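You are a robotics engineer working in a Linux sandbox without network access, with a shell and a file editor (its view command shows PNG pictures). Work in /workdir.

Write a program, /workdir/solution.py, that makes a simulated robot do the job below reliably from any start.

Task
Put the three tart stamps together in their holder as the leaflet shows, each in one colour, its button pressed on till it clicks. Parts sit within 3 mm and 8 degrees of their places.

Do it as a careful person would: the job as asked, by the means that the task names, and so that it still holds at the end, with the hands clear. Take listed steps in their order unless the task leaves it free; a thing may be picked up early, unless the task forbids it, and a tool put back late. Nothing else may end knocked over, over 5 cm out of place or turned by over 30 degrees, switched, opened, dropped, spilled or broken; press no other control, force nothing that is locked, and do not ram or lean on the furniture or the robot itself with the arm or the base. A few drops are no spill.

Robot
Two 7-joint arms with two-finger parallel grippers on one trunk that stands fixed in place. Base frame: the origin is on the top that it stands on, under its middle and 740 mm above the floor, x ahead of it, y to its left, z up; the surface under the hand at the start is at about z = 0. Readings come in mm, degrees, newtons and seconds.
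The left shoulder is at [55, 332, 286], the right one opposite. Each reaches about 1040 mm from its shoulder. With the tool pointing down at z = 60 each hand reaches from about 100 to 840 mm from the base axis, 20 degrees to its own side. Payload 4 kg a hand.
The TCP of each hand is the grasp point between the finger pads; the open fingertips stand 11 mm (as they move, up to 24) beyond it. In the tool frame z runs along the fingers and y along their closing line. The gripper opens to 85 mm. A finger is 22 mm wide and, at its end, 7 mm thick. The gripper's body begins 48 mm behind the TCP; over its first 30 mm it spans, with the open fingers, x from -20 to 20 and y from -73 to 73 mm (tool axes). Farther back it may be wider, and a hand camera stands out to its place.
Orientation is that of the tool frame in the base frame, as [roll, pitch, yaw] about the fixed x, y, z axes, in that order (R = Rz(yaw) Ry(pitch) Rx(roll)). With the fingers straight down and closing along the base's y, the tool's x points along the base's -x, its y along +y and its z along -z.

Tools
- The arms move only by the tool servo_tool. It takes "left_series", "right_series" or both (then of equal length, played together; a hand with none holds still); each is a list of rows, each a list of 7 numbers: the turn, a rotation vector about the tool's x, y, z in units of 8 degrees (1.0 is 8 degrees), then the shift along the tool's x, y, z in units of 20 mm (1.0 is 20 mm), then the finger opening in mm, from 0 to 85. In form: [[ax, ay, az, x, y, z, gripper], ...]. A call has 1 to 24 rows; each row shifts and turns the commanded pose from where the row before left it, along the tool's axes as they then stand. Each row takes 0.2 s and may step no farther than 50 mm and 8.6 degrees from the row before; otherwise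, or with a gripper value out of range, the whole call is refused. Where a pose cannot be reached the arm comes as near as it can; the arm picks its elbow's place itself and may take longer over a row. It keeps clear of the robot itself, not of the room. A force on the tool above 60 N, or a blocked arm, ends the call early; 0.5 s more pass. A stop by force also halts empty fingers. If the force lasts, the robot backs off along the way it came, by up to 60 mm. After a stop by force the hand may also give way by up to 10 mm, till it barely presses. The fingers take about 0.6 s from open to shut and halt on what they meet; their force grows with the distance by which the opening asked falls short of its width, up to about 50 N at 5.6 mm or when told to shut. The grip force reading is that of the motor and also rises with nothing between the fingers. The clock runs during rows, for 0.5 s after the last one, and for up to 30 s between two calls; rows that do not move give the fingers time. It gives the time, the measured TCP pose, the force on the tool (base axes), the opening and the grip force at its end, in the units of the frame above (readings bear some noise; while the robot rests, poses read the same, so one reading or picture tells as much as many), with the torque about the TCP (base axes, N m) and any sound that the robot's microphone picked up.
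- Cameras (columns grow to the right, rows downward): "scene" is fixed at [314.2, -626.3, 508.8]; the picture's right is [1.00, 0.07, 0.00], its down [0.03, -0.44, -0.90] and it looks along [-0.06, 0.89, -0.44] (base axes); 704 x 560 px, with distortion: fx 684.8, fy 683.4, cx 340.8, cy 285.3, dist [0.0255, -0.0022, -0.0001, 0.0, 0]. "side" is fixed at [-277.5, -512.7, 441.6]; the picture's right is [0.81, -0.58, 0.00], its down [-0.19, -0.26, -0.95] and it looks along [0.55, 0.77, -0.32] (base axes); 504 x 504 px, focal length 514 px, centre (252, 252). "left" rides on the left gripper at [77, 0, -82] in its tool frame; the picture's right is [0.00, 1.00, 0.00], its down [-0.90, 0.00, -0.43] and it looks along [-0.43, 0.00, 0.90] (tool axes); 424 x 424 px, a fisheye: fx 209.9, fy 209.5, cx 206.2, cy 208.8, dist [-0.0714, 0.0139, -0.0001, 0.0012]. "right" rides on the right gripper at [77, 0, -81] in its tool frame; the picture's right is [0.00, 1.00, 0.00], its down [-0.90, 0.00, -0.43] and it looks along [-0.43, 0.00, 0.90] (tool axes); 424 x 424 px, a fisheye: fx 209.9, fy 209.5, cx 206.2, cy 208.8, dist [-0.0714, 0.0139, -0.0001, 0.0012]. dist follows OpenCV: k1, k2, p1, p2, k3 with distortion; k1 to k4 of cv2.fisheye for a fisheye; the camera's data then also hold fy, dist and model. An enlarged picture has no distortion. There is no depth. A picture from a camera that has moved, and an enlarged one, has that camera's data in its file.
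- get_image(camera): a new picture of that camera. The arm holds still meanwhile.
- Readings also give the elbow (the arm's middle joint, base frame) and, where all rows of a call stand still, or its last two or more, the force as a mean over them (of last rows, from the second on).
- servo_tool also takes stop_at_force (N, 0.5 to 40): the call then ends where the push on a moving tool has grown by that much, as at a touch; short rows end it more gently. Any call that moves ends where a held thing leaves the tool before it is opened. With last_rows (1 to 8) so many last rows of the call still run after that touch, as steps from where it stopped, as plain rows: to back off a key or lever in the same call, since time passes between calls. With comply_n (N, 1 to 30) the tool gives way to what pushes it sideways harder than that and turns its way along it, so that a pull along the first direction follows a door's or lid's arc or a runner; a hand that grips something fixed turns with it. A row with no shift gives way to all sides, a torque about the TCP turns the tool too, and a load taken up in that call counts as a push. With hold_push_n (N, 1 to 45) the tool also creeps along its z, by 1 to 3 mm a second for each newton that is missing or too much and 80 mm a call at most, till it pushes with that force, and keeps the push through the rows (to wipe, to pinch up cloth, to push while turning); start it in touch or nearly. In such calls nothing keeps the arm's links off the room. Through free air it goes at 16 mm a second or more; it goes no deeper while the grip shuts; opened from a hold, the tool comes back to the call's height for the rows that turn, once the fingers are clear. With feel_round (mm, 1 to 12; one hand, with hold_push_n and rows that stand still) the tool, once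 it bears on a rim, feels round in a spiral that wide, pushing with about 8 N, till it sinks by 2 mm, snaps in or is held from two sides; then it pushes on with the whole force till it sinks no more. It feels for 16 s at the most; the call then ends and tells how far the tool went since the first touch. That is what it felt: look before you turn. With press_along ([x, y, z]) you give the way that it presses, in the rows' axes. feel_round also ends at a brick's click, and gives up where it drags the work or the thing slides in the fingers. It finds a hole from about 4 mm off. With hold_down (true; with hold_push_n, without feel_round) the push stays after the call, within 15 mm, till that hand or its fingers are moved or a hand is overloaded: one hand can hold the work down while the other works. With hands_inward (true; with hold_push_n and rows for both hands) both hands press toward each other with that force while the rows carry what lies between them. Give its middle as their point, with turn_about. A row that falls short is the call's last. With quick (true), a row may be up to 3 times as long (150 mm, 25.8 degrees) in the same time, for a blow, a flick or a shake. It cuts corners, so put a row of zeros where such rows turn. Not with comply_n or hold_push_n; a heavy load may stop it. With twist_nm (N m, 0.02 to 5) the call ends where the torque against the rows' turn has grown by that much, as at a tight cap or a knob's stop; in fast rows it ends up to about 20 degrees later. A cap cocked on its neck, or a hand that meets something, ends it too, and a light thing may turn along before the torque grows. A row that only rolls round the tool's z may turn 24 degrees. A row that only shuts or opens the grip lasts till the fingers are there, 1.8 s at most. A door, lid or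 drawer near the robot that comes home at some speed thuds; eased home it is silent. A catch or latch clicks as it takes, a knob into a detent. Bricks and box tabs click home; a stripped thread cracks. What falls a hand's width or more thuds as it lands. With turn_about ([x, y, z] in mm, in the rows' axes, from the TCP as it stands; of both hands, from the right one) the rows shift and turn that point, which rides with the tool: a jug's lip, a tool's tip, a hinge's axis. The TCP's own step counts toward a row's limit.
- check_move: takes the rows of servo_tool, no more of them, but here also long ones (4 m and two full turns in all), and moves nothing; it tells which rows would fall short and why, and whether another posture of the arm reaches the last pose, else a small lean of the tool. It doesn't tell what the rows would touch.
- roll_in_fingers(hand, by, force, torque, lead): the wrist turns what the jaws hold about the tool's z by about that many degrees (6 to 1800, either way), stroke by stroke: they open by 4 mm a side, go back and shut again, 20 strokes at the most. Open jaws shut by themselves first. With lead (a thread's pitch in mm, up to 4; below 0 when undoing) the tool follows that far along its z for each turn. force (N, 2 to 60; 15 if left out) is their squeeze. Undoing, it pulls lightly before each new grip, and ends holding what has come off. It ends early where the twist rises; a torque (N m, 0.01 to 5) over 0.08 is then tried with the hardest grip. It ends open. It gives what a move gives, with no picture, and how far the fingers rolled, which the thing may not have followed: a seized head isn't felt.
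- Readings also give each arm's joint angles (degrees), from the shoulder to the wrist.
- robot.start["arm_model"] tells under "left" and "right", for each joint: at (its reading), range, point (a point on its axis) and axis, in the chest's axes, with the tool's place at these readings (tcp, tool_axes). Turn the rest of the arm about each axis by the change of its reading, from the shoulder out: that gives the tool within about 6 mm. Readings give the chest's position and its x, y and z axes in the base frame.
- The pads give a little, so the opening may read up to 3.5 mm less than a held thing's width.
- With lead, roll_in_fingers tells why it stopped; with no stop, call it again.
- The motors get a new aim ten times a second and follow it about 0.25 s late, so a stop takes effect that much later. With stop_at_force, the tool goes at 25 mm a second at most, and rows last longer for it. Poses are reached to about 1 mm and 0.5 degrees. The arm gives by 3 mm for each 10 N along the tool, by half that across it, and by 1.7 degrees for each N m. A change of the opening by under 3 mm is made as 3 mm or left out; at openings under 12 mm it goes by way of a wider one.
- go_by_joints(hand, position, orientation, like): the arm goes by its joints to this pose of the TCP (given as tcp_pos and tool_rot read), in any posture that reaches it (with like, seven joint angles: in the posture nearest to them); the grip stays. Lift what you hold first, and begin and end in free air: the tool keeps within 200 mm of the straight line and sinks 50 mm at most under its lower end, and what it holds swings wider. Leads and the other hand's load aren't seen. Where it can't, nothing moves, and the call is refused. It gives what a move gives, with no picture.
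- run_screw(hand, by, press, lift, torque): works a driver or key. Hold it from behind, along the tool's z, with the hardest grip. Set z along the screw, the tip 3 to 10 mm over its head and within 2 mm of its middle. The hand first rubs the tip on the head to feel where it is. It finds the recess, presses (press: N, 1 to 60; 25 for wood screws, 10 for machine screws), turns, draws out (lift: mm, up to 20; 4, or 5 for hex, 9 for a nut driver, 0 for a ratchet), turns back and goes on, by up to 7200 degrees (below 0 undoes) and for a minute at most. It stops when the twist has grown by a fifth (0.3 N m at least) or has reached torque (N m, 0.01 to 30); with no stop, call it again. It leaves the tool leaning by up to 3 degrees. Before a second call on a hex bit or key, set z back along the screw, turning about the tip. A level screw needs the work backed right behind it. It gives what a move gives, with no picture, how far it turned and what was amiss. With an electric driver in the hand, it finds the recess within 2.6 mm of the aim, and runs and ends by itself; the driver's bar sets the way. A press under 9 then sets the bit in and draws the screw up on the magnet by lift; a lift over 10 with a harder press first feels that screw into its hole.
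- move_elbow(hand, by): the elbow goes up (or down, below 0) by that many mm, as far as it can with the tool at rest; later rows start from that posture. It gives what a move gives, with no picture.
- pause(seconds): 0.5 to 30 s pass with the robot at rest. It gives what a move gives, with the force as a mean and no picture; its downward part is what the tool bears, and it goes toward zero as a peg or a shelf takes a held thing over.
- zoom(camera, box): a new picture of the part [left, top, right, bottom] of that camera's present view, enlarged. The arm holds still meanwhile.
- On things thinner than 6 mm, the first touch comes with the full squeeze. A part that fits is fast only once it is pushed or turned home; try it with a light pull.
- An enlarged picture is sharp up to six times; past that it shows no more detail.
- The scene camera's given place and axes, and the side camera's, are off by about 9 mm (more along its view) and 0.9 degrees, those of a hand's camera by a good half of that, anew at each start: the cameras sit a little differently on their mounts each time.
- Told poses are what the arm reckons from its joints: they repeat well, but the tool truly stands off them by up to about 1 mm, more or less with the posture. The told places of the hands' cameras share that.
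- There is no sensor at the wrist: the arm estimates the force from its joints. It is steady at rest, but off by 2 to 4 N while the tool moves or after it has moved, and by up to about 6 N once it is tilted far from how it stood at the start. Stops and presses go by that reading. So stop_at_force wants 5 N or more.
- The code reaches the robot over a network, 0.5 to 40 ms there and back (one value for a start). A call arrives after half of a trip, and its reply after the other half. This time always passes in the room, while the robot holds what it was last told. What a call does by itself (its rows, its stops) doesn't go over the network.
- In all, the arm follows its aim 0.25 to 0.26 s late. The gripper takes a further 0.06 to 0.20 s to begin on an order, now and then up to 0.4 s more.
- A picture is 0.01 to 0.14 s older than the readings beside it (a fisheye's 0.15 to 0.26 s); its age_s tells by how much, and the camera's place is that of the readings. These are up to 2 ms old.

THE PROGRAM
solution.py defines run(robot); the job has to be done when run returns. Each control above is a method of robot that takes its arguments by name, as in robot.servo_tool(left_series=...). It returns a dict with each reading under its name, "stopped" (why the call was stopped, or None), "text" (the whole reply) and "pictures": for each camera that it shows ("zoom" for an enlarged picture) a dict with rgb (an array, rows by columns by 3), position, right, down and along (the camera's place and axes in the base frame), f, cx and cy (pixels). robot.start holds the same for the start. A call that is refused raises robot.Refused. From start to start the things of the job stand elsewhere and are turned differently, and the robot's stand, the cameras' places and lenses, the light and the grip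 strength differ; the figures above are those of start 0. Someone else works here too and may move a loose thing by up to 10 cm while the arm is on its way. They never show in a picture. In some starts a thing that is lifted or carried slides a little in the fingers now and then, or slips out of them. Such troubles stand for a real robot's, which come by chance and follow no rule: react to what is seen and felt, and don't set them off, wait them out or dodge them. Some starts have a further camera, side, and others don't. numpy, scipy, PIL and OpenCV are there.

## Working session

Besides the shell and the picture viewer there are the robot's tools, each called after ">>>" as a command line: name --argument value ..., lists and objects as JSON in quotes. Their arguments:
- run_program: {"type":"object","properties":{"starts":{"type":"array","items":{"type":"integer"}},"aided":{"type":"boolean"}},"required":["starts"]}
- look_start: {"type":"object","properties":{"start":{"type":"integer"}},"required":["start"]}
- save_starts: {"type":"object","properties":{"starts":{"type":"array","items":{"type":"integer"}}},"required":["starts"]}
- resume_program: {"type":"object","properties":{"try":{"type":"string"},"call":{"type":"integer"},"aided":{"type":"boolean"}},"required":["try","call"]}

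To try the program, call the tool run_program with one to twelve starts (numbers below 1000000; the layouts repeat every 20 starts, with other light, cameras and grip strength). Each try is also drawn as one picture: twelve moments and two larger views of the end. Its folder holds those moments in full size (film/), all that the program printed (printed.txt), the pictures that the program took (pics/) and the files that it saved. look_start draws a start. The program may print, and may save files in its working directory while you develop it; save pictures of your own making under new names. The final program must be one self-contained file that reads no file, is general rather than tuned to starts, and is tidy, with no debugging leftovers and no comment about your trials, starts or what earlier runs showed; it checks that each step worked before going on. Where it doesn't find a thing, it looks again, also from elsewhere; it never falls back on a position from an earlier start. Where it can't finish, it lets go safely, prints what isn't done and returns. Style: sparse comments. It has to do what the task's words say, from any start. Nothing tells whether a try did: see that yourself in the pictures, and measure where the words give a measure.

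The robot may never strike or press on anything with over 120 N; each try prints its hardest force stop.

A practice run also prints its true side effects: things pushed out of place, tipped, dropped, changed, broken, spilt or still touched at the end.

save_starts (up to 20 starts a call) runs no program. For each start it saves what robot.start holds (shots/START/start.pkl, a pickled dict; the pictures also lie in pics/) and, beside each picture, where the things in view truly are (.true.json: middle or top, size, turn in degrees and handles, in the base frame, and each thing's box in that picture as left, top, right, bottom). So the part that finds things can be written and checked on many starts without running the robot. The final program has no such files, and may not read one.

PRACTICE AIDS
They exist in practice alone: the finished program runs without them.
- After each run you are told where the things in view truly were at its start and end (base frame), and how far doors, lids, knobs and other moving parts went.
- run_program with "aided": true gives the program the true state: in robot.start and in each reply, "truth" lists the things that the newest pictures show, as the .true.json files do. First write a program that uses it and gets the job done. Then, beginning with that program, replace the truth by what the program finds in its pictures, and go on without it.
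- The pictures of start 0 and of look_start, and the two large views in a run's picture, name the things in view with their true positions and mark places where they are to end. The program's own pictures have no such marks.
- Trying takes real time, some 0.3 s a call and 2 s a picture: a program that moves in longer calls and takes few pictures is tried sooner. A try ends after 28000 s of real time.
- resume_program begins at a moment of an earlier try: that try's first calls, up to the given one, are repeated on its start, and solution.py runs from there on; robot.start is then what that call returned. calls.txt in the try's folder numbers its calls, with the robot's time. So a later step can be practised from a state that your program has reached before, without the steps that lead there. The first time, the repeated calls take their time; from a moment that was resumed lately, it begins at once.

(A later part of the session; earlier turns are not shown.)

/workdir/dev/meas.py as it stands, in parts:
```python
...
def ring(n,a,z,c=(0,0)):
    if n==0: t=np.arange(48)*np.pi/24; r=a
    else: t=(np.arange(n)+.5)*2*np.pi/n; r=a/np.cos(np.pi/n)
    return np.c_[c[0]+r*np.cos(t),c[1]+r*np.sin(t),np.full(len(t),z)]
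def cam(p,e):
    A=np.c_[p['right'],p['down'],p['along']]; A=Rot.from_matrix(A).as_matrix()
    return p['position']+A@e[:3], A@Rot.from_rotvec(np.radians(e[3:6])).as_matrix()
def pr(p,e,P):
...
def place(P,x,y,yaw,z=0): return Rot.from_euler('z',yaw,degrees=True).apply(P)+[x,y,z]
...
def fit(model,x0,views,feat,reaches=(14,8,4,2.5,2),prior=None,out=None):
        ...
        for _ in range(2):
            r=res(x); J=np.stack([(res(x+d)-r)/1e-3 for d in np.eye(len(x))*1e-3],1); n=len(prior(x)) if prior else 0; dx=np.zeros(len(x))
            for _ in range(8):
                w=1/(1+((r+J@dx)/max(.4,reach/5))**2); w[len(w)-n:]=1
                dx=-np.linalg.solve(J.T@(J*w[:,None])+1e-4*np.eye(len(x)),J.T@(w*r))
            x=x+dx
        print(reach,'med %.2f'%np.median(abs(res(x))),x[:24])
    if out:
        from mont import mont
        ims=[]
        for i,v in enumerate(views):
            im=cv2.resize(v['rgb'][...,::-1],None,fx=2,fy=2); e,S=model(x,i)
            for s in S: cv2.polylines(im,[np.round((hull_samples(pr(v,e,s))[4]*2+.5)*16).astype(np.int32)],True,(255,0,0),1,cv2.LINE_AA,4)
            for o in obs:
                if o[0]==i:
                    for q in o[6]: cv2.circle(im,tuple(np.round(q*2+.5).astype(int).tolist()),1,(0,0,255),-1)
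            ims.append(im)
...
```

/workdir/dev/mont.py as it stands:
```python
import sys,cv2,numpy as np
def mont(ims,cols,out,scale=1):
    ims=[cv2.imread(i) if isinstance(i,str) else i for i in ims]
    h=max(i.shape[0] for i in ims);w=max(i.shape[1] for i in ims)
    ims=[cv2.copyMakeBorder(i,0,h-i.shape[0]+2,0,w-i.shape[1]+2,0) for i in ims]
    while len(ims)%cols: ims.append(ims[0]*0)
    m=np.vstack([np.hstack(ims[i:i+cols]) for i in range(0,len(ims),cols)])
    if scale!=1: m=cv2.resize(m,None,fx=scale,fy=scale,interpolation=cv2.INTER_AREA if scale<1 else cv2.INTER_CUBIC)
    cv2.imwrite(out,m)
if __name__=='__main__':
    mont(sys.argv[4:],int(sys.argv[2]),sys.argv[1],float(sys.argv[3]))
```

>>> run_program --starts '[22,24,27,29,30,35,36,37,38,39]' --aided true

```text
start 22: the program ran to its end; ended at 21 s after 17 calls; force stops 0; side effects: none; picture: runs/010_start22/film.png
truly, at the start (base frame, mm): yellow stamp plunger middle [283.0, 379.0, 34.0], turned 110.0 degrees; yellow stamp shell middle [503.0, -67.0, 17.0], turned -140.0 degrees; stamp spring middle [365.0, 204.0, 11.0], turned -129.0 degrees; green stamp plunger middle [352.0, 337.0, 34.0], turned -165.0 degrees; green stamp shell middle [345.0, -40.0, 17.0], turned 120.0 degrees; stamp spring middle [443.0, 201.0, 11.0], turned 151.0 degrees; orange stamp plunger middle [180.0, 143.0, 34.0], turned 7.0 degrees; orange stamp shell middle [129.0, 64.0, 17.0], turned -55.0 degrees; stamp spring middle [270.0, -22.0, 11.0], turned -175.0 degrees; yellow stamp button middle [390.0, 150.0, 10.0], turned -32.0 degrees; green stamp button middle [450.0, 251.0, 10.0], turned 117.0 degrees; orange stamp button middle [206.0, 40.0, 10.0], turned -63.0 degrees; tart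 stamp leaflet middle [607.0, 255.0, 133.0], turned -92.0 degrees; brass thumb nut middle [370.0, -147.0, 9.0], turned -90.0 degrees; bearing block middle [280.0, -154.0, 15.0], turned -90.0 degrees; brass thumb nut middle [370.0, -205.0, 9.0], turned -90.0 degrees
truly, at the end (base frame, mm): yellow stamp plunger middle [283.0, 379.0, 34.0], turned 110.0 degrees; yellow stamp shell middle [503.0, -67.0, 17.0], turned -140.0 degrees; stamp spring middle [365.0, 204.0, 11.0], turned -129.0 degrees; green stamp plunger middle [352.0, 337.0, 34.0], turned -165.0 degrees; green stamp shell middle [345.0, -40.0, 17.0], turned 120.0 degrees; stamp spring middle [443.0, 201.0, 11.0], turned 151.0 degrees; orange stamp plunger middle [180.0, 143.0, 34.0], turned 7.0 degrees; orange stamp shell middle [129.0, 64.0, 17.0], turned -55.0 degrees; stamp spring middle [270.0, -22.0, 11.0], turned -175.0 degrees; yellow stamp button middle [390.0, 150.0, 10.0], turned -32.0 degrees; green stamp button middle [450.0, 251.0, 10.0], turned 117.0 degrees; orange stamp button middle [206.0, 40.0, 10.0], turned -63.0 degrees; bearing block middle [280.0, -154.0, 15.0], turned -90.0 degrees
[2.1, -15.2, 1.2, 65.5, 1.5, 34.5, -114.2] None []

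start 24: the program ran to its end; ended at 18 s after 17 calls; force stops 0; side effects: none; picture: runs/010_start24/film.png
truly, at the start (base frame, mm): yellow stamp plunger middle [393.0, 351.0, 34.0], turned -115.0 degrees; yellow stamp shell middle [288.0, 16.0, 17.0], turned -21.0 degrees; stamp spring middle [249.0, 370.0, 11.0], turned 13.0 degrees; green stamp plunger middle [184.0, 371.0, 34.0], turned 163.0 degrees; green stamp shell middle [193.0, 115.0, 17.0], turned -179.0 degrees; stamp spring middle [242.0, 215.0, 11.0], turned -118.0 degrees; orange stamp plunger middle [141.0, 194.0, 34.0], turned 136.0 degrees; orange stamp shell middle [464.0, 61.0, 17.0], turned -90.0 degrees; stamp spring middle [371.0, 270.0, 11.0], turned 2.0 degrees; yellow stamp button middle [350.0, -36.0, 10.0], turned 151.0 degrees; green stamp button middle [412.0, 260.0, 10.0], turned -77.0 degrees; orange stamp button middle [475.0, -20.0, 10.0], turned -36.0 degrees; brass thumb nut middle [370.0, -97.0, 9.0], turned -90.0 degrees; tart stamp leaflet middle [619.0, 190.0, 133.0], turned -90.0 degrees; bearing block middle [280.0, -104.0, 15.0], turned -90.0 degrees; brass thumb nut middle [370.0, -155.0, 9.0], turned -90.0 degrees
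truly, at the end (base frame, mm): yellow stamp plunger middle [393.0, 351.0, 34.0], turned -115.0 degrees; yellow stamp shell middle [288.0, 16.0, 17.0], turned -21.0 degrees; stamp spring middle [249.0, 370.0, 11.0], turned 13.0 degrees; green stamp plunger middle [184.0, 371.0, 34.0], turned 163.0 degrees; green stamp shell middle [193.0, 115.0, 17.0], turned -179.0 degrees; stamp spring middle [242.0, 215.0, 11.0], turned -118.0 degrees; orange stamp plunger middle [141.0, 194.0, 34.0], turned 136.0 degrees; orange stamp shell middle [464.0, 61.0, 17.0], turned -90.0 degrees; stamp spring middle [371.0, 270.0, 11.0], turned 2.0 degrees; yellow stamp button middle [350.0, -36.0, 10.0], turned 151.0 degrees; green stamp button middle [412.0, 260.0, 10.0], turned -77.0 degrees; orange stamp button middle [475.0, -20.0, 10.0], turned -36.0 degrees; bearing block middle [280.0, -104.0, 15.0], turned -90.0 degrees; brass thumb nut middle [370.0, -97.0, 9.0], turned -90.0 degrees
[-1.9, -14.8, -0.8, 64.4, -2.0, 35.7, -151.2] None []

start 27: the program ran to its end; ended at 18 s after 17 calls; force stops 0; side effects: none; picture: runs/010_start27/film.png
truly, at the start (base frame, mm): yellow stamp plunger middle [212.0, 185.0, 34.0], turned 86.0 degrees; yellow stamp shell middle [383.0, 128.0, 17.0], turned 1.0 degrees; stamp spring middle [158.0, 312.0, 11.0], turned -135.0 degrees; green stamp plunger middle [312.0, 314.0, 34.0], turned 106.0 degrees; green stamp shell middle [382.0, -46.0, 17.0], turned 21.0 degrees; stamp spring middle [161.0, 194.0, 11.0], turned -12.0 degrees; orange stamp plunger middle [382.0, 246.0, 34.0], turned -61.0 degrees; orange stamp shell middle [387.0, 58.0, 17.0], turned -38.0 degrees; stamp spring middle [447.0, 67.0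, 11.0], turned -100.0 degrees; yellow stamp button middle [215.0, 105.0, 10.0], turned 28.0 degrees; green stamp button middle [117.0, 130.0, 10.0], turned -102.0 degrees; orange stamp button middle [117.0, -21.0, 10.0], turned 100.0 degrees; brass thumb nut middle [370.0, -147.0, 9.0], turned -90.0 degrees; tart stamp leaflet middle [614.0, 215.0, 133.0], turned -90.0 degrees; bearing block middle [280.0, -154.0, 15.0], turned -90.0 degrees; brass thumb nut middle [370.0, -205.0, 9.0], turned -90.0 degrees
truly, at the end (base frame, mm): yellow stamp plunger middle [212.0, 185.0, 34.0], turned 86.0 degrees; yellow stamp shell middle [383.0, 128.0, 17.0], turned 1.0 degrees; stamp spring middle [158.0, 312.0, 11.0], turned -135.0 degrees; green stamp plunger middle [312.0, 314.0, 34.0], turned 106.0 degrees; green stamp shell middle [382.0, -46.0, 17.0], turned 21.0 degrees; stamp spring middle [161.0, 194.0, 11.0], turned -12.0 degrees; orange stamp plunger middle [382.0, 246.0, 34.0], turned -61.0 degrees; orange stamp shell middle [387.0, 58.0, 17.0], turned -38.0 degrees; stamp spring middle [447.0, 67.0, 11.0], turned -100.0 degrees; yellow stamp button middle [215.0, 105.0, 10.0], turned 28.0 degrees; green stamp button middle [117.0, 130.0, 10.0], turned -102.0 degrees; orange stamp button middle [117.0, -21.0, 10.0], turned 100.0 degrees; bearing block middle [280.0, -154.0, 15.0], turned -90.0 degrees
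[-2.6, -14.8, -1.4, 64.5, -1.7, 35.6, -127.9] None []

start 29: the program ran to its end; ended at 17 s after 17 calls; force stops 0; side effects: none; picture: runs/010_start29/film.png
truly, at the start (base frame, mm): yellow stamp plunger middle [339.0, 251.0, 34.0], turned -28.0 degrees; yellow stamp shell middle [129.0, 198.0, 17.0], turned 129.0 degrees; stamp spring middle [422.0, 421.0, 11.0], turned 109.0 degrees; green stamp plunger middle [404.0, 132.0, 34.0], turned -172.0 degrees; green stamp shell middle [347.0, 58.0, 17.0], turned -68.0 degrees; stamp spring middle [378.0, 486.0, 11.0], turned 162.0 degrees; orange stamp plunger middle [343.0, 370.0, 34.0], turned 4.0 degrees; orange stamp shell middle [124.0, 118.0, 17.0], turned -2.0 degrees; stamp spring middle [432.0, 272.0, 11.0], turned 35.0 degrees; yellow stamp button middle [347.0, 154.0, 10.0], turned 170.0 degrees; green stamp button middle [143.0, 18.0, 10.0], turned -86.0 degrees; orange stamp button middle [333.0, -36.0, 10.0], turned -144.0 degrees; brass thumb nut middle [320.0, -97.0, 9.0], turned -90.0 degrees; tart stamp leaflet middle [574.0, 162.0, 133.0], turned -90.0 degrees; brass thumb nut middle [320.0, -155.0, 9.0], turned -90.0 degrees; bearing block middle [230.0, -104.0, 15.0], turned -90.0 degrees
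truly, at the end (base frame, mm): yellow stamp plunger middle [339.0, 251.0, 34.0], turned -28.0 degrees; yellow stamp shell middle [129.0, 198.0, 17.0], turned 129.0 degrees; stamp spring middle [422.0, 421.0, 11.0], turned 109.0 degrees; green stamp plunger middle [404.0, 132.0, 34.0], turned -172.0 degrees; green stamp shell middle [347.0, 58.0, 17.0], turned -68.0 degrees; stamp spring middle [378.0, 486.0, 11.0], turned 162.0 degrees; orange stamp plunger middle [343.0, 370.0, 34.0], turned 4.0 degrees; orange stamp shell middle [124.0, 118.0, 17.0], turned -2.0 degrees; stamp spring middle [432.0, 272.0, 11.0], turned 35.0 degrees; yellow stamp button middle [347.0, 154.0, 10.0], turned 170.0 degrees; green stamp button middle [143.0, 18.0, 10.0], turned -86.0 degrees; orange stamp button middle [333.0, -36.0, 10.0], turned -144.0 degrees; bearing block middle [230.0, -104.0, 15.0], turned -90.0 degrees; brass thumb nut middle [320.0, -97.0, 9.0], turned -90.0 degrees; tart stamp leaflet middle [574.0, 162.0, 133.0], turned -90.0 degrees; bearing block middle [230.0, -156.0, 15.0], turned -90.0 degrees
[-0.7, -15.0, -0.3, 65.0, -0.5, 34.9, -156.6] None []

start 30: the program ran to its end; ended at 18 s after 17 calls; force stops 0; side effects: none; picture: runs/010_start30/film.png
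truly, at the start (base frame, mm): yellow stamp plunger middle [401.0, 276.0, 34.0], turned 62.0 degrees; yellow stamp shell middle [368.0, -126.0, 17.0], turned 98.0 degrees; stamp spring middle [345.0, 310.0, 11.0], turned -150.0 degrees; green stamp plunger middle [397.0, 358.0, 34.0], turned -2.0 degrees; green stamp shell middle [398.0, -13.0, 17.0], turned 20.0 degrees; stamp spring middle [349.0, 116.0, 11.0], turned 48.0 degrees; orange stamp plunger middle [269.0, 261.0, 34.0], turned -104.0 degrees; orange stamp shell middle [149.0, 104.0, 17.0], turned 109.0 degrees; stamp spring middle [303.0, -119.0, 11.0], turned 64.0 degrees; yellow stamp button middle [168.0, 221.0, 10.0], turned 160.0 degrees; green stamp button middle [345.0, 250.0, 10.0], turned -176.0 degrees; orange stamp button middle [86.0, -3.0, 10.0], turned -72.0 degrees; tart stamp leaflet middle [569.0, 90.0, 133.0], turned -90.0 degrees; brass thumb nut middle [320.0, -197.0, 9.0], turned -90.0 degrees; bearing block middle [230.0, -204.0, 15.0], turned -90.0 degrees; brass thumb nut middle [320.0, -255.0, 9.0], turned -90.0 degrees
truly, at the end (base frame, mm): yellow stamp plunger middle [401.0, 276.0, 34.0], turned 62.0 degrees; yellow stamp shell middle [368.0, -126.0, 17.0], turned 98.0 degrees; stamp spring middle [345.0, 310.0, 11.0], turned -150.0 degrees; green stamp plunger middle [397.0, 358.0, 34.0], turned -2.0 degrees; green stamp shell middle [398.0, -13.0, 17.0], turned 20.0 degrees; stamp spring middle [349.0, 116.0, 11.0], turned 48.0 degrees; orange stamp plunger middle [269.0, 261.0, 34.0], turned -104.0 degrees; orange stamp shell middle [149.0, 104.0, 17.0], turned 109.0 degrees; stamp spring middle [303.0, -119.0, 11.0], turned 64.0 degrees; yellow stamp button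 middle [168.0, 221.0, 10.0], turned 160.0 degrees; green stamp button middle [345.0, 250.0, 10.0], turned -176.0 degrees; orange stamp button middle [86.0, -3.0, 10.0], turned -72.0 degrees; tart stamp leaflet middle [569.0, 90.0, 133.0], turned -90.0 degrees
[-1.9, -14.7, -0.9, 64.4, -1.9, 35.7, -128.3] None []

start 35: the program ran to its end; ended at 17 s after 17 calls; force stops 0; side effects: none; picture: runs/010_start35/film.png
truly, at the start (base frame, mm): yellow stamp plunger middle [84.0, 243.0, 34.0], turned -7.0 degrees; yellow stamp shell middle [279.0, -32.0, 17.0], turned 95.0 degrees; stamp spring middle [129.0, 218.0, 11.0], turned -92.0 degrees; green stamp plunger middle [265.0, 399.0, 34.0], turned 58.0 degrees; green stamp shell middle [310.0, 189.0, 17.0], turned 133.0 degrees; stamp spring middle [184.0, 435.0, 11.0], turned -5.0 degrees; orange stamp plunger middle [280.0, 316.0, 34.0], turned 67.0 degrees; orange stamp shell middle [63.0, 145.0, 17.0], turned 126.0 degrees; stamp spring middle [350.0, 384.0, 11.0], turned 13.0 degrees; yellow stamp button middle [314.0, 460.0, 10.0], turned 164.0 degrees; green stamp button middle [-7.0, 246.0, 10.0], turned -148.0 degrees; orange stamp button middle [366.0, -9.0, 10.0], turned 6.0 degrees; tart stamp leaflet middle [519.0, 181.0, 133.0], turned -88.0 degrees; brass thumb nut middle [270.0, -97.0, 9.0], turned -90.0 degrees; roller bridge middle [360.0, -185.0, 12.0], turned -90.0 degrees; brass thumb nut middle [270.0, -155.0, 9.0], turned -90.0 degrees
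truly, at the end (base frame, mm): yellow stamp plunger middle [84.0, 243.0, 34.0], turned -7.0 degrees; yellow stamp shell middle [279.0, -32.0, 17.0], turned 95.0 degrees; stamp spring middle [129.0, 218.0, 11.0], turned -92.0 degrees; green stamp plunger middle [265.0, 399.0, 34.0], turned 58.0 degrees; green stamp shell middle [310.0, 189.0, 17.0], turned 133.0 degrees; stamp spring middle [184.0, 435.0, 11.0], turned -5.0 degrees; orange stamp plunger middle [280.0, 316.0, 34.0], turned 67.0 degrees; orange stamp shell middle [63.0, 145.0, 17.0], turned 126.0 degrees; stamp spring middle [350.0, 384.0, 11.0], turned 13.0 degrees; yellow stamp button middle [314.0, 460.0, 10.0], turned 164.0 degrees; green stamp button middle [-7.0, 246.0, 10.0], turned -148.0 degrees; orange stamp button middle [366.0, -9.0, 10.0], turned 6.0 degrees; tart stamp leaflet middle [519.0, 181.0, 133.0], turned -88.0 degrees; brass thumb nut middle [270.0, -97.0, 9.0], turned -90.0 degrees; bearing block middle [180.0, -104.0, 15.0], turned -90.0 degrees; bearing block middle [180.0, -156.0, 15.0], turned -90.0 degrees
[0.3, -15.1, 0.0, 65.0, 0.9, 35.1, -150.7] None []

start 36: the program ran to its end; ended at 17 s after 17 calls; force stops 0; side effects: none; picture: runs/010_start36/film.png
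truly, at the start (base frame, mm): yellow stamp plunger middle [103.0, 96.0, 34.0], turned 156.0 degrees; yellow stamp shell middle [345.0, -86.0, 17.0], turned 158.0 degrees; stamp spring middle [347.0, 202.0, 11.0], turned 38.0 degrees; green stamp plunger middle [262.0, 301.0, 34.0], turned 48.0 degrees; green stamp shell middle [374.0, 51.0, 17.0], turned -13.0 degrees; stamp spring middle [345.0, 148.0, 11.0], turned -135.0 degrees; orange stamp plunger middle [381.0, 312.0, 34.0], turned -116.0 degrees; orange stamp shell middle [94.0, -40.0, 17.0], turned -61.0 degrees; stamp spring middle [177.0, 6.0, 11.0], turned 108.0 degrees; yellow stamp button middle [174.0, -102.0, 10.0], turned 120.0 degrees; green stamp button middle [162.0, 231.0, 10.0], turned 7.0 degrees; orange stamp button middle [245.0, -129.0, 10.0], turned -167.0 degrees; tart stamp leaflet middle [567.0, 24.0, 133.0], turned -89.0 degrees; brass thumb nut middle [320.0, -197.0, 9.0], turned -90.0 degrees; bearing block middle [230.0, -204.0, 15.0], turned -90.0 degrees; brass thumb nut middle [320.0, -255.0, 9.0], turned -90.0 degrees
truly, at the end (base frame, mm): yellow stamp plunger middle [103.0, 96.0, 34.0], turned 156.0 degrees; yellow stamp shell middle [345.0, -86.0, 17.0], turned 158.0 degrees; stamp spring middle [347.0, 202.0, 11.0], turned 38.0 degrees; green stamp plunger middle [262.0, 301.0, 34.0], turned 48.0 degrees; green stamp shell middle [374.0, 51.0, 17.0], turned -13.0 degrees; stamp spring middle [345.0, 148.0, 11.0], turned -135.0 degrees; orange stamp plunger middle [381.0, 312.0, 34.0], turned -116.0 degrees; orange stamp shell middle [94.0, -40.0, 17.0], turned -61.0 degrees; stamp spring middle [177.0, 6.0, 11.0], turned 108.0 degrees; yellow stamp button middle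 [174.0, -102.0, 10.0], turned 120.0 degrees; green stamp button middle [162.0, 231.0, 10.0], turned 7.0 degrees; orange stamp button middle [245.0, -129.0, 10.0], turned -167.0 degrees; tart stamp leaflet middle [567.0, 24.0, 133.0], turned -89.0 degrees
[-2.2, -14.9, -0.7, 64.7, -2.9, 35.3, -137.7] None []

start 37: the program ran to its end; ended at 16 s after 17 calls; force stops 0; side effects: none; picture: runs/010_start37/film.png
truly, at the start (base frame, mm): yellow stamp plunger middle [409.0, 115.0, 34.0], turned -64.0 degrees; yellow stamp shell middle [340.0, 168.0, 17.0], turned 91.0 degrees; stamp spring middle [328.0, -123.0, 11.0], turned -14.0 degrees; green stamp plunger middle [313.0, 48.0, 34.0], turned -90.0 degrees; green stamp shell middle [411.0, 25.0, 17.0], turned 86.0 degrees; stamp spring middle [152.0, 93.0, 11.0], turned -43.0 degrees; orange stamp plunger middle [369.0, -40.0, 34.0], turned -75.0 degrees; orange stamp shell middle [220.0, -131.0, 17.0], turned -171.0 degrees; stamp spring middle [426.0, 226.0, 11.0], turned -145.0 degrees; yellow stamp button middle [299.0, -63.0, 10.0], turned -169.0 degrees; green stamp button middle [111.0, 86.0, 10.0], turned -78.0 degrees; orange stamp button middle [167.0, 145.0, 10.0], turned -95.0 degrees; tart stamp leaflet middle [570.0, 142.0, 133.0], turned -92.0 degrees; brass thumb nut middle [320.0, -197.0, 9.0], turned -90.0 degrees; roller bridge middle [410.0, -285.0, 12.0], turned -90.0 degrees; brass thumb nut middle [320.0, -255.0, 9.0], turned -90.0 degrees
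truly, at the end (base frame, mm): yellow stamp plunger middle [409.0, 115.0, 34.0], turned -64.0 degrees; yellow stamp shell middle [340.0, 168.0, 17.0], turned 91.0 degrees; stamp spring middle [328.0, -123.0, 11.0], turned -14.0 degrees; green stamp plunger middle [313.0, 48.0, 34.0], turned -90.0 degrees; green stamp shell middle [411.0, 25.0, 17.0], turned 86.0 degrees; stamp spring middle [152.0, 93.0, 11.0], turned -43.0 degrees; orange stamp plunger middle [369.0, -40.0, 34.0], turned -75.0 degrees; orange stamp shell middle [220.0, -131.0, 17.0], turned -171.0 degrees; stamp spring middle [426.0, 226.0, 11.0], turned -145.0 degrees; yellow stamp button middle [299.0, -63.0, 10.0], turned -169.0 degrees; green stamp button middle [111.0, 86.0, 10.0], turned -78.0 degrees; orange stamp button middle [167.0, 145.0, 10.0], turned -95.0 degrees; tart stamp leaflet middle [570.0, 142.0, 133.0], turned -92.0 degrees
[2.2, -14.9, 1.1, 64.5, 1.6, 35.7, 160.9] None []

start 38: the program ran to its end; ended at 17 s after 17 calls; force stops 0; side effects: none; picture: runs/010_start38/film.png
truly, at the start (base frame, mm): yellow stamp plunger middle [388.0, 283.0, 34.0], turned -157.0 degrees; yellow stamp shell middle [153.0, 239.0, 17.0], turned -157.0 degrees; stamp spring middle [275.0, 323.0, 11.0], turned 137.0 degrees; green stamp plunger middle [151.0, 339.0, 34.0], turned 94.0 degrees; green stamp shell middle [161.0, 108.0, 17.0], turned -18.0 degrees; stamp spring middle [441.0, -46.0, 11.0], turned -8.0 degrees; orange stamp plunger middle [339.0, 406.0, 34.0], turned -140.0 degrees; orange stamp shell middle [450.0, 101.0, 17.0], turned 40.0 degrees; stamp spring middle [377.0, -83.0, 11.0], turned 12.0 degrees; yellow stamp button middle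 [355.0, -14.0, 10.0], turned 82.0 degrees; green stamp button middle [227.0, 196.0, 10.0], turned 59.0 degrees; orange stamp button middle [381.0, 125.0, 10.0], turned -166.0 degrees; brass thumb nut middle [370.0, -147.0, 9.0], turned -90.0 degrees; tart stamp leaflet middle [609.0, 112.0, 133.0], turned -89.0 degrees; bearing block middle [280.0, -154.0, 15.0], turned -90.0 degrees; brass thumb nut middle [370.0, -205.0, 9.0], turned -90.0 degrees
truly, at the end (base frame, mm): yellow stamp plunger middle [388.0, 283.0, 34.0], turned -157.0 degrees; yellow stamp shell middle [153.0, 239.0, 17.0], turned -157.0 degrees; stamp spring middle [275.0, 323.0, 11.0], turned 137.0 degrees; green stamp plunger middle [151.0, 339.0, 34.0], turned 94.0 degrees; green stamp shell middle [161.0, 108.0, 17.0], turned -18.0 degrees; stamp spring middle [441.0, -46.0, 11.0], turned -8.0 degrees; orange stamp plunger middle [339.0, 406.0, 34.0], turned -140.0 degrees; orange stamp shell middle [450.0, 101.0, 17.0], turned 40.0 degrees; stamp spring middle [377.0, -83.0, 11.0], turned 12.0 degrees; yellow stamp button middle [355.0, -14.0, 10.0], turned 82.0 degrees; green stamp button middle [227.0, 196.0, 10.0], turned 59.0 degrees; orange stamp button middle [381.0, 125.0, 10.0], turned -166.0 degrees; bearing block middle [280.0, -154.0, 15.0], turned -90.0 degrees
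[0.6, -14.9, 0.4, 64.8, 0.1, 35.4, -147.5] None []

start 39: the program ran to its end; ended at 17 s after 17 calls; force stops 0; side effects: none; picture: runs/010_start39/film.png
truly, at the start (base frame, mm): yellow stamp plunger middle [583.0, 323.0, 34.0], turned 45.0 degrees; yellow stamp shell middle [309.0, -96.0, 17.0], turned 3.0 degrees; stamp spring middle [172.0, 97.0, 11.0], turned 149.0 degrees; green stamp plunger middle [177.0, 206.0, 34.0], turned -12.0 degrees; green stamp shell middle [427.0, 117.0, 17.0], turned -134.0 degrees; stamp spring middle [372.0, -77.0, 11.0], turned 177.0 degrees; orange stamp plunger middle [458.0, 283.0, 34.0], turned -128.0 degrees; orange stamp shell middle [372.0, 314.0, 17.0], turned -151.0 degrees; stamp spring middle [369.0, 215.0, 11.0], turned -41.0 degrees; yellow stamp button middle [91.0, 69.0, 10.0], turned 21.0 degrees; green stamp button middle [362.0, 119.0, 10.0], turned -179.0 degrees; orange stamp button middle [148.0, 142.0, 10.0], turned -11.0 degrees; tart stamp leaflet middle [603.0, 6.0, 133.0], turned -91.0 degrees; brass thumb nut middle [370.0, -147.0, 9.0], turned -90.0 degrees; bearing block middle [280.0, -154.0, 15.0], turned -90.0 degrees; brass thumb nut middle [370.0, -205.0, 9.0], turned -90.0 degrees
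truly, at the end (base frame, mm): yellow stamp plunger middle [583.0, 323.0, 34.0], turned 45.0 degrees; yellow stamp shell middle [309.0, -96.0, 17.0], turned 3.0 degrees; stamp spring middle [172.0, 97.0, 11.0], turned 149.0 degrees; green stamp plunger middle [177.0, 206.0, 34.0], turned -12.0 degrees; green stamp shell middle [427.0, 117.0, 17.0], turned -134.0 degrees; stamp spring middle [372.0, -77.0, 11.0], turned 177.0 degrees; orange stamp plunger middle [458.0, 283.0, 34.0], turned -128.0 degrees; orange stamp shell middle [372.0, 314.0, 17.0], turned -151.0 degrees; stamp spring middle [369.0, 215.0, 11.0], turned -41.0 degrees; yellow stamp button middle [91.0, 69.0, 10.0], turned 21.0 degrees; green stamp button middle [362.0, 119.0, 10.0], turned -179.0 degrees; orange stamp button middle [148.0, 142.0, 10.0], turned -11.0 degrees; bearing block middle [280.0, -154.0, 15.0], turned -90.0 degrees
[-1.9, -14.8, -0.7, 64.6, -2.3, 35.5, -130.1] None []
```

```bash
cd /workdir && python3 dev/mont.py tmp/a.png 8 0.55 $(for s in 22 24 27 29 30; do echo runs/010_start$s/[ABCD]?.png; done) && python3 dev/mont.py tmp/b.png 8 0.55 $(for s in 35 36 37 38 39; do echo runs/010_start$s/[ABCD]?.png; done)
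```

```text
(no output)
```

View /workdir/tmp/a.png

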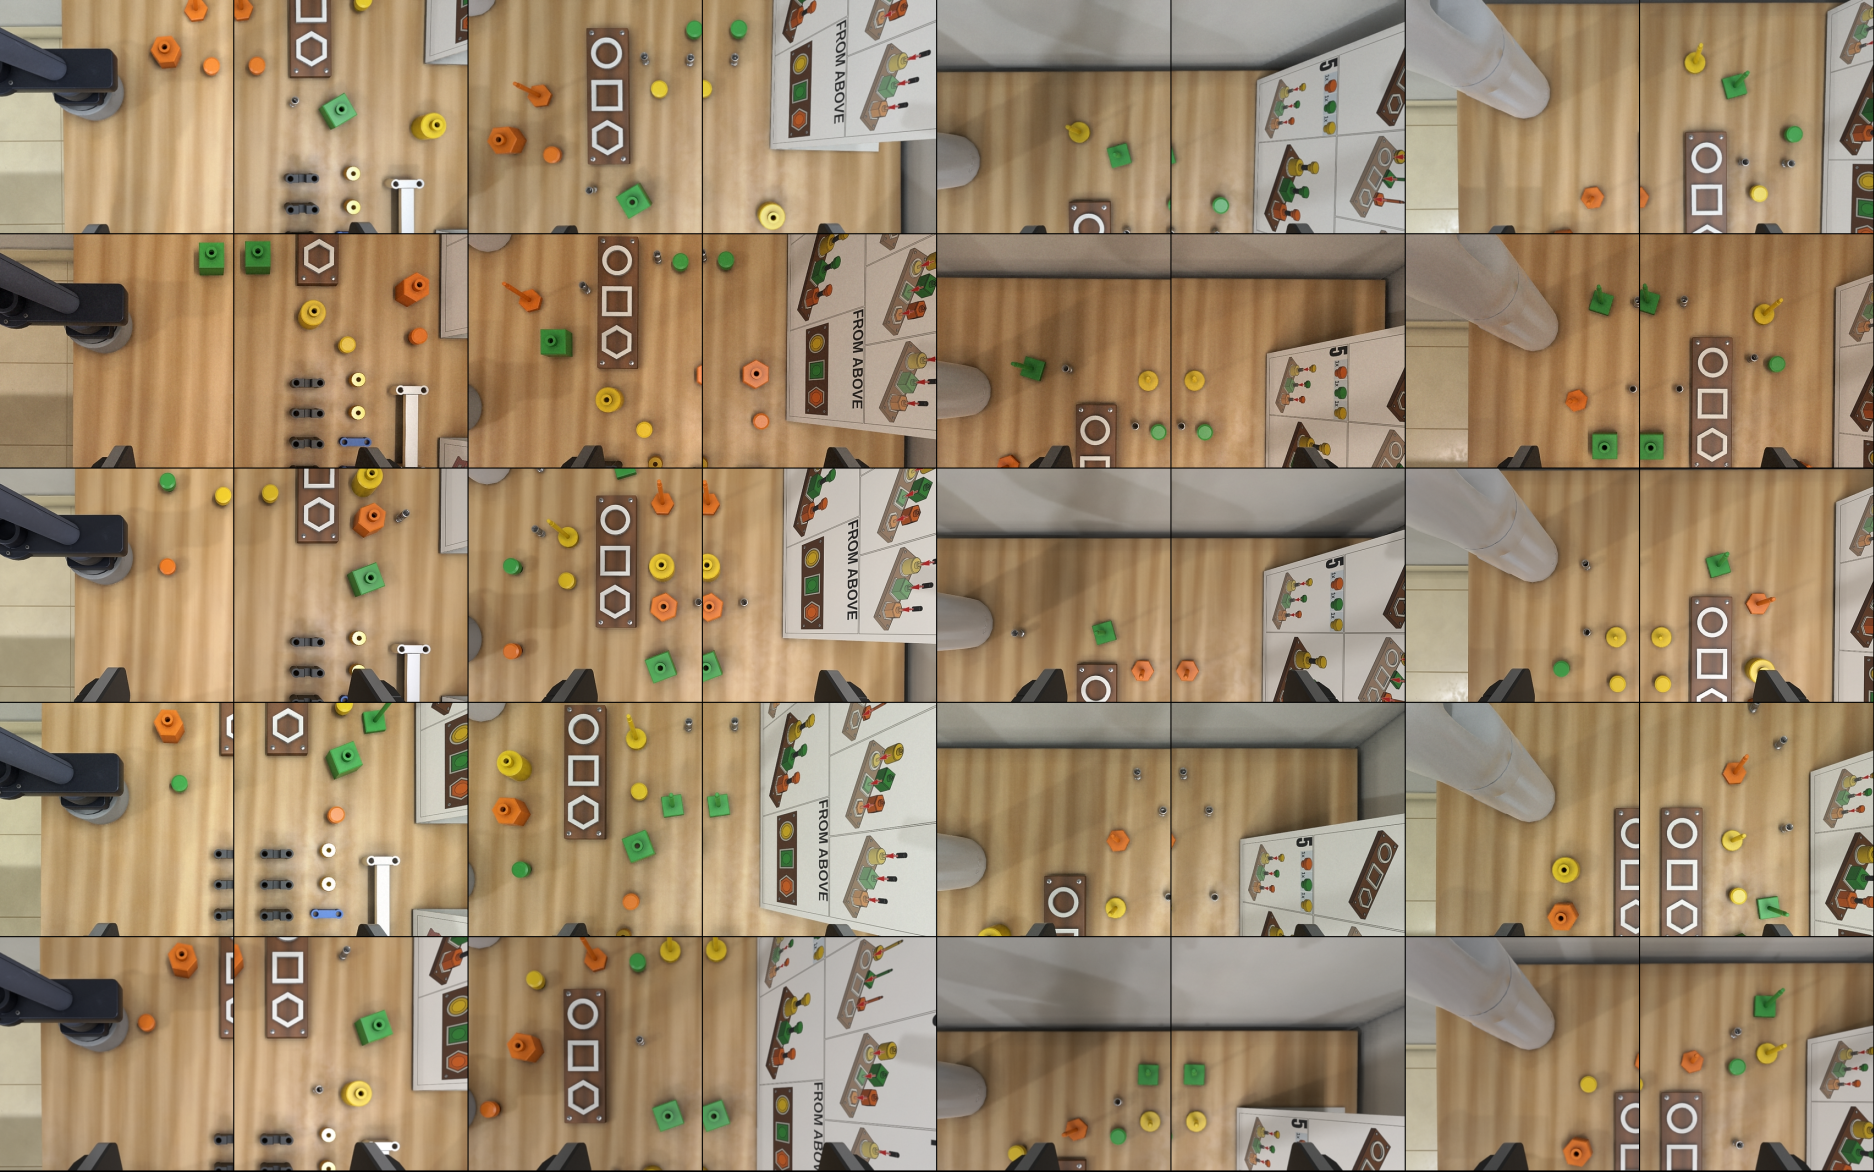

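View /workdir/tmp/b.png

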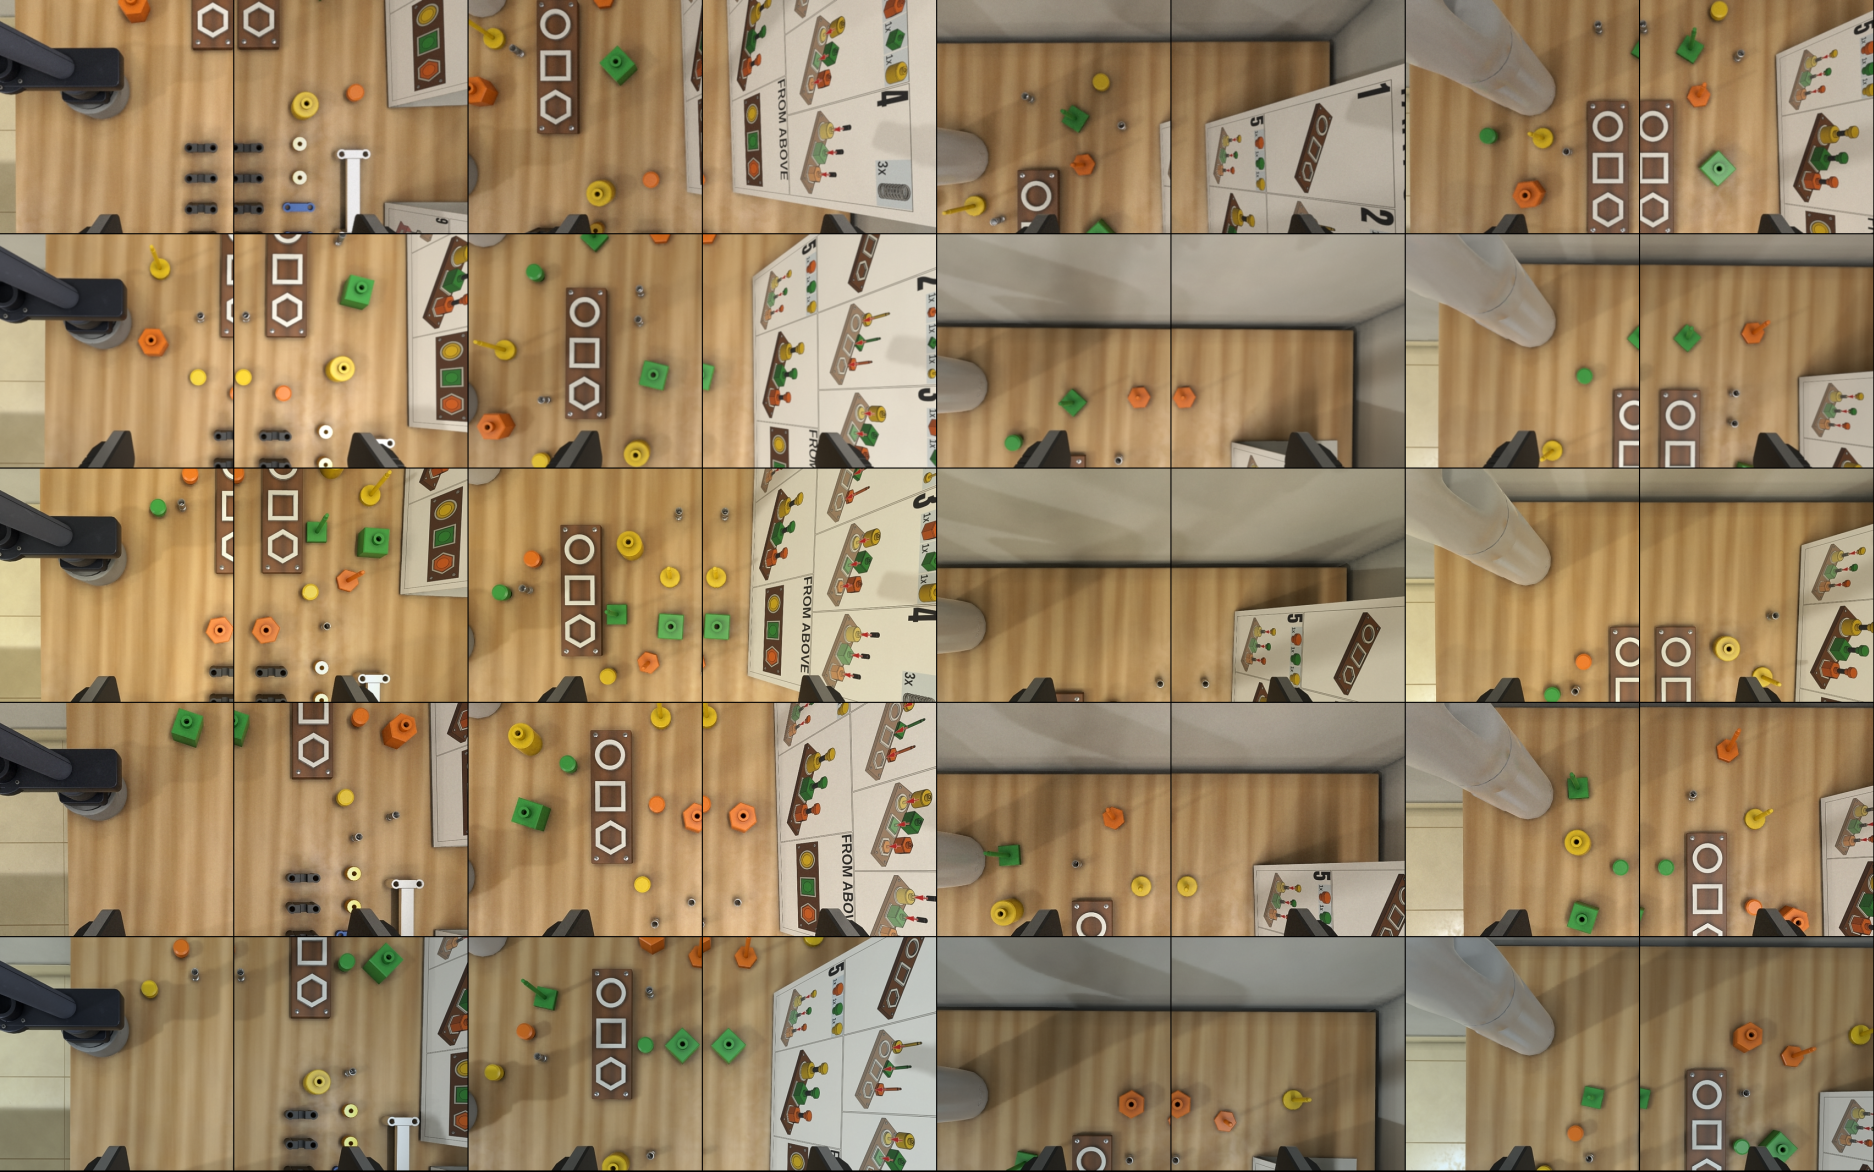

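```bash
cd /workdir && cat > tmp/col.py <<'E'
import sys; sys.path.insert(0,'dev')
import pickle,glob,numpy as np,cv2
from meas import ring,place
import matplotlib; matplotlib.use('Agg'); import matplotlib.pyplot as plt
def pr(p,P):
    d=(P-p['position'])@np.c_[p['right'],p['down'],p['along']]; return d[:,:2]/d[:,2:]*p['f']+[p['cx'],p['cy']]
starts=[22,24,27,29,30,35,36,37,38,39]
fig,ax=plt.subplots(3,4,figsize=(20,13)); ax=ax.ravel()
for k,s in enumerate(starts):
    D=f'runs/010_start{s}'; T=pickle.load(open(D+'/truth.pkl','rb')); V=[pickle.load(open(f,'rb')) for f in sorted(glob.glob(D+'/[ABCD]?.pkl'))]
    g=np.mgrid[100:430:5,-80:400:5].reshape(2,-1).T; g=np.c_[g,0*g[:,0]]
    W=[];C={'yellow':[],'orange':[],'green':[],'stamp':[],'brass':[]}
    for v in V:
        im=cv2.GaussianBlur(v['rgb'].astype(np.float32),(0,0),.7)
        uv=pr(v,g).round().astype(int); ok=((uv>=0)&(uv<424)).all(1); W.append(im[uv[ok,1],uv[ok,0]])
        for t in T:
            c=t['name'].split()[0]
            if c not in C: continue
            r,z={'plunger':(15,7),'shell':(19,26),'button':(12,19),'spring':(5,21),'nut':(11,16)}[t['name'].split()[-1]]
            uv=pr(v,place(np.r_[ring(0,r*.8,z)],*t['centre'][:2],0)).round().astype(int); ok=((uv>=0)&(uv<424)).all(1); C[c].append(im[uv[ok,1],uv[ok,0]])
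    W=np.concatenate(W); m=np.median(W/W[:,1:2],0)
    gain=np.array([1.29,1,.63])/m
    def f(X):
        X=X*gain; return np.degrees(np.arctan2(np.sqrt(3)*(X[:,1]-X[:,2]),2*X[:,0]-X[:,1]-X[:,2])),1-X.min(1)/X.max(1)
    h,S=f(W); wh=W[(S<.15)&(W[:,1]>120)]
    print(s,m.round(3),'white',np.median(wh*gain/wh[:,1:2],0).round(3),'wood hue',np.percentile(h[(S>.3)],[10,25,50,75,90]).round(1))
    ax[k].plot(h,S,'.',ms=1,c='brown')
    for c,col in zip(C,('y','r','g','k','b')): ax[k].plot(*f(np.concatenate(C[c])),'.',ms=2,c=col)
    ax[k].set_xlim(0,80); ax[k].set_ylim(0,1); ax[k].set_title(str(s))
plt.tight_layout(); plt.savefig('tmp/a.png',dpi=85)
E
python3 tmp/col.py
```

```text
Traceback (most recent call last):
  File "/workdir/tmp/col.py", line 4, in <module>
    import matplotlib; matplotlib.use('Agg'); import matplotlib.pyplot as plt
    ^^^^^^^^^^^^^^^^^
ModuleNotFoundError: No module named 'matplotlib'
```

View /workdir/tmp/a.png

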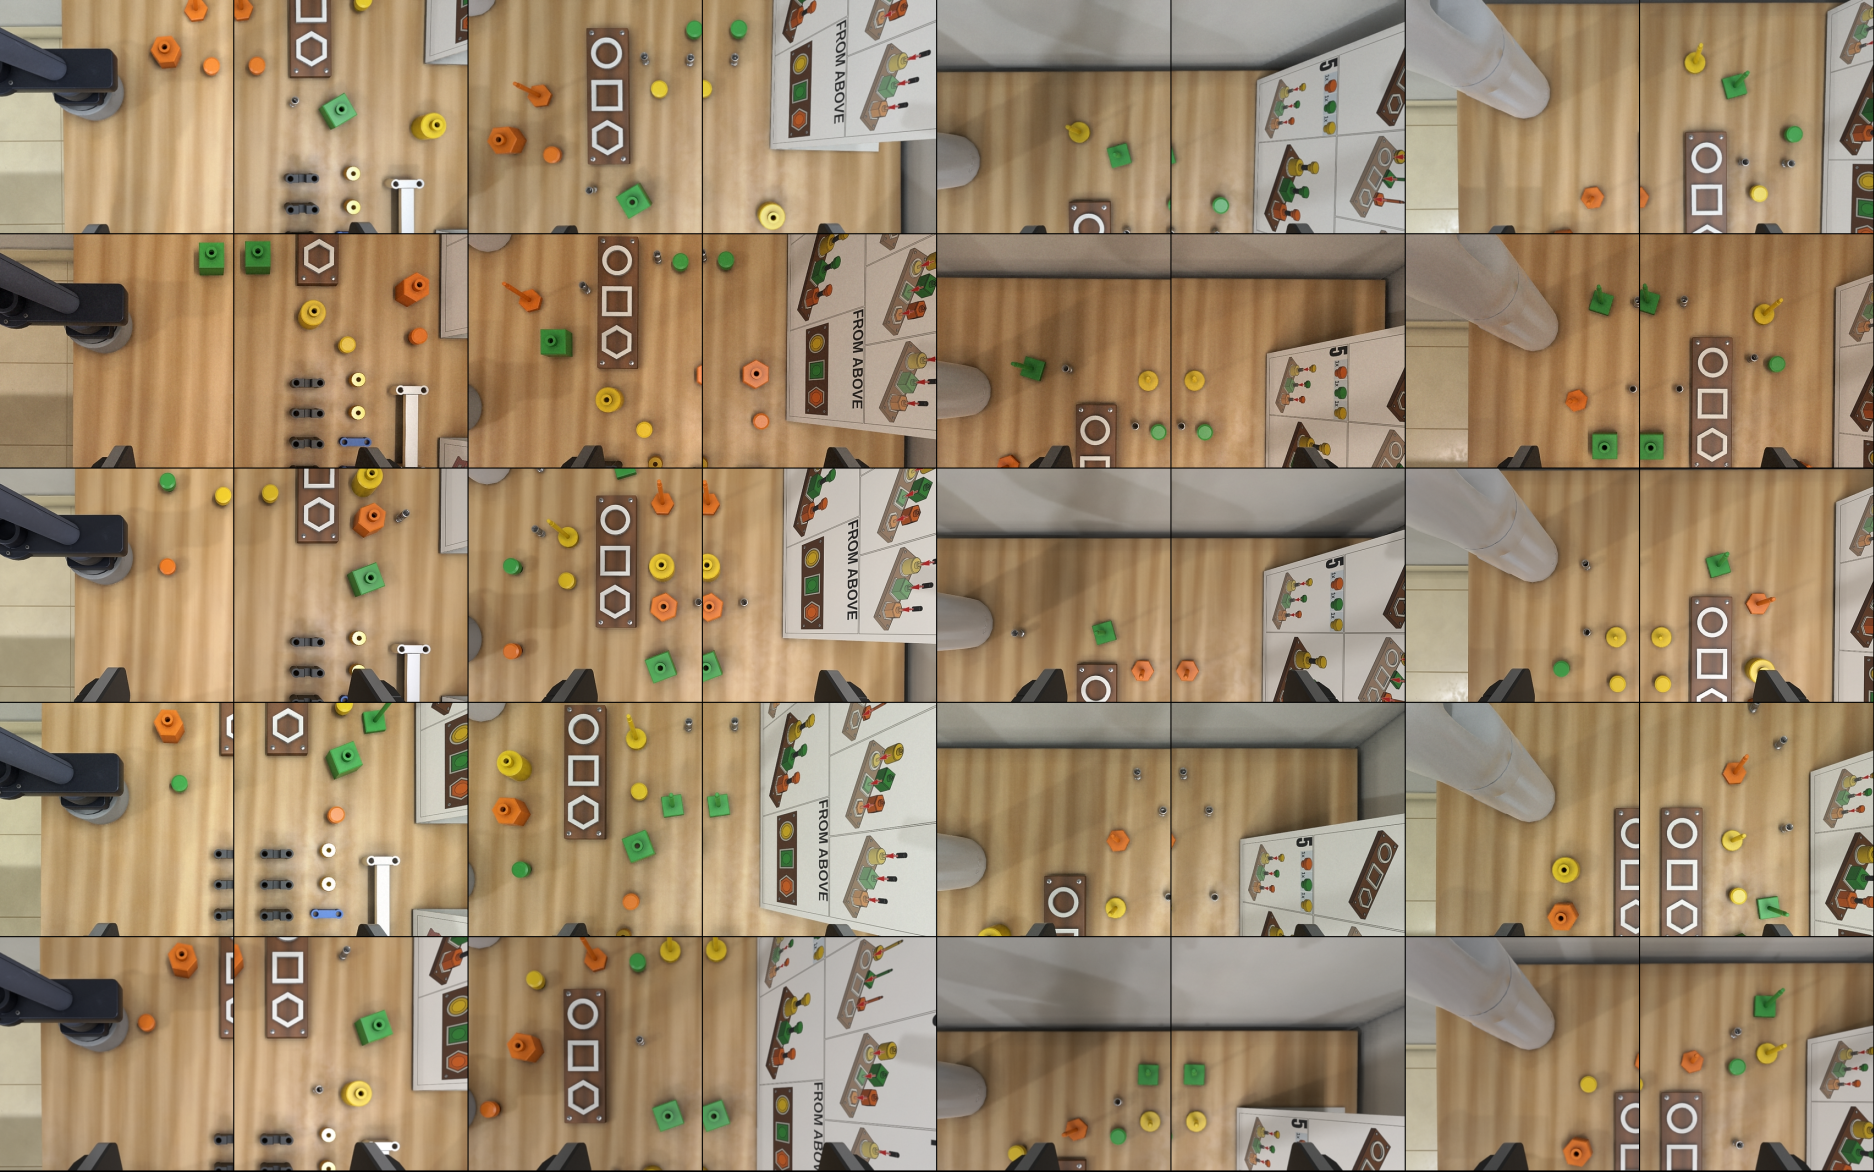

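```bash
cd /workdir && python3 - <<'E'
s=open('tmp/col.py').read()
s=s.replace("import matplotlib; matplotlib.use('Agg'); import matplotlib.pyplot as plt","from mont import mont")
s=s.replace("fig,ax=plt.subplots(3,4,figsize=(20,13)); ax=ax.ravel()","ims=[]")
a=s.index("    ax[k].plot(h,S")
s=s[:a]+'''    I=np.full((300,400,3),255,np.uint8)
    for x in range(0,400,50): I[:,x]=200
    for y in range(0,300,60): I[y]=200
    def put(h,S,c): I[np.clip(300-S*300,0,299).astype(int),np.clip(h*5,0,399).astype(int)]=c
    put(h,S,(150,170,190))
    for c,col in zip(C,((0,200,200),(0,0,255),(0,160,0),(0,0,0),(255,0,0))): put(*f(np.concatenate(C[c])),col)
    cv2.putText(I,str(s),(350,20),0,.6,(0,0,0)); ims.append(I)
mont(ims,4,'tmp/a.png')
'''
open('tmp/col.py','w').write(s)
E
python3 tmp/col.py
```

```text
22 [1.19 1.   0.75] white [nan nan nan] wood hue [27.8 33.1 33.9 34.6 35.3]
24 [1.31 1.   0.67] white [1.04 1.   0.91] wood hue [30.4 32.4 33.8 34.9 36.1]
27 [1.23 1.   0.71] white [nan nan nan] wood hue [26.4 32.7 33.9 34.8 35.6]
29 [1.18 1.   0.72] white [nan nan nan] wood hue [26.4 32.9 33.9 34.6 35.4]
30 [1.22 1.   0.74] white [nan nan nan] wood hue [26.4 32.8 33.9 34.7 35.4]
35 [1.26 1.   0.69] white [1.04 1.   0.9 ] wood hue [26.3 32.6 34.  34.8 35.5]
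36 [1.24 1.   0.68] white [1.05 1.   0.91] wood hue [29.4 32.9 33.9 34.7 35.5]
37 [1.26 1.   0.63] white [1.04 1.   0.9 ] wood hue [27.9 33.  34.  34.8 35.5]
38 [1.25 1.   0.68] white [1.05 1.   0.91] wood hue [31.1 32.8 33.9 34.8 35.9]
39 [1.18 1.   0.72] white [1.05 1.   0.9 ] wood hue [29.7 32.8 34.  35.  35.7]
numpy/_core/fromnumeric.py:3860: RuntimeWarning: Mean of empty slice.
  return _methods._mean(a, axis=axis, dtype=dtype,
numpy/_core/_methods.py:136: RuntimeWarning: invalid value encountered in divide
  ret = um.true_divide(
```

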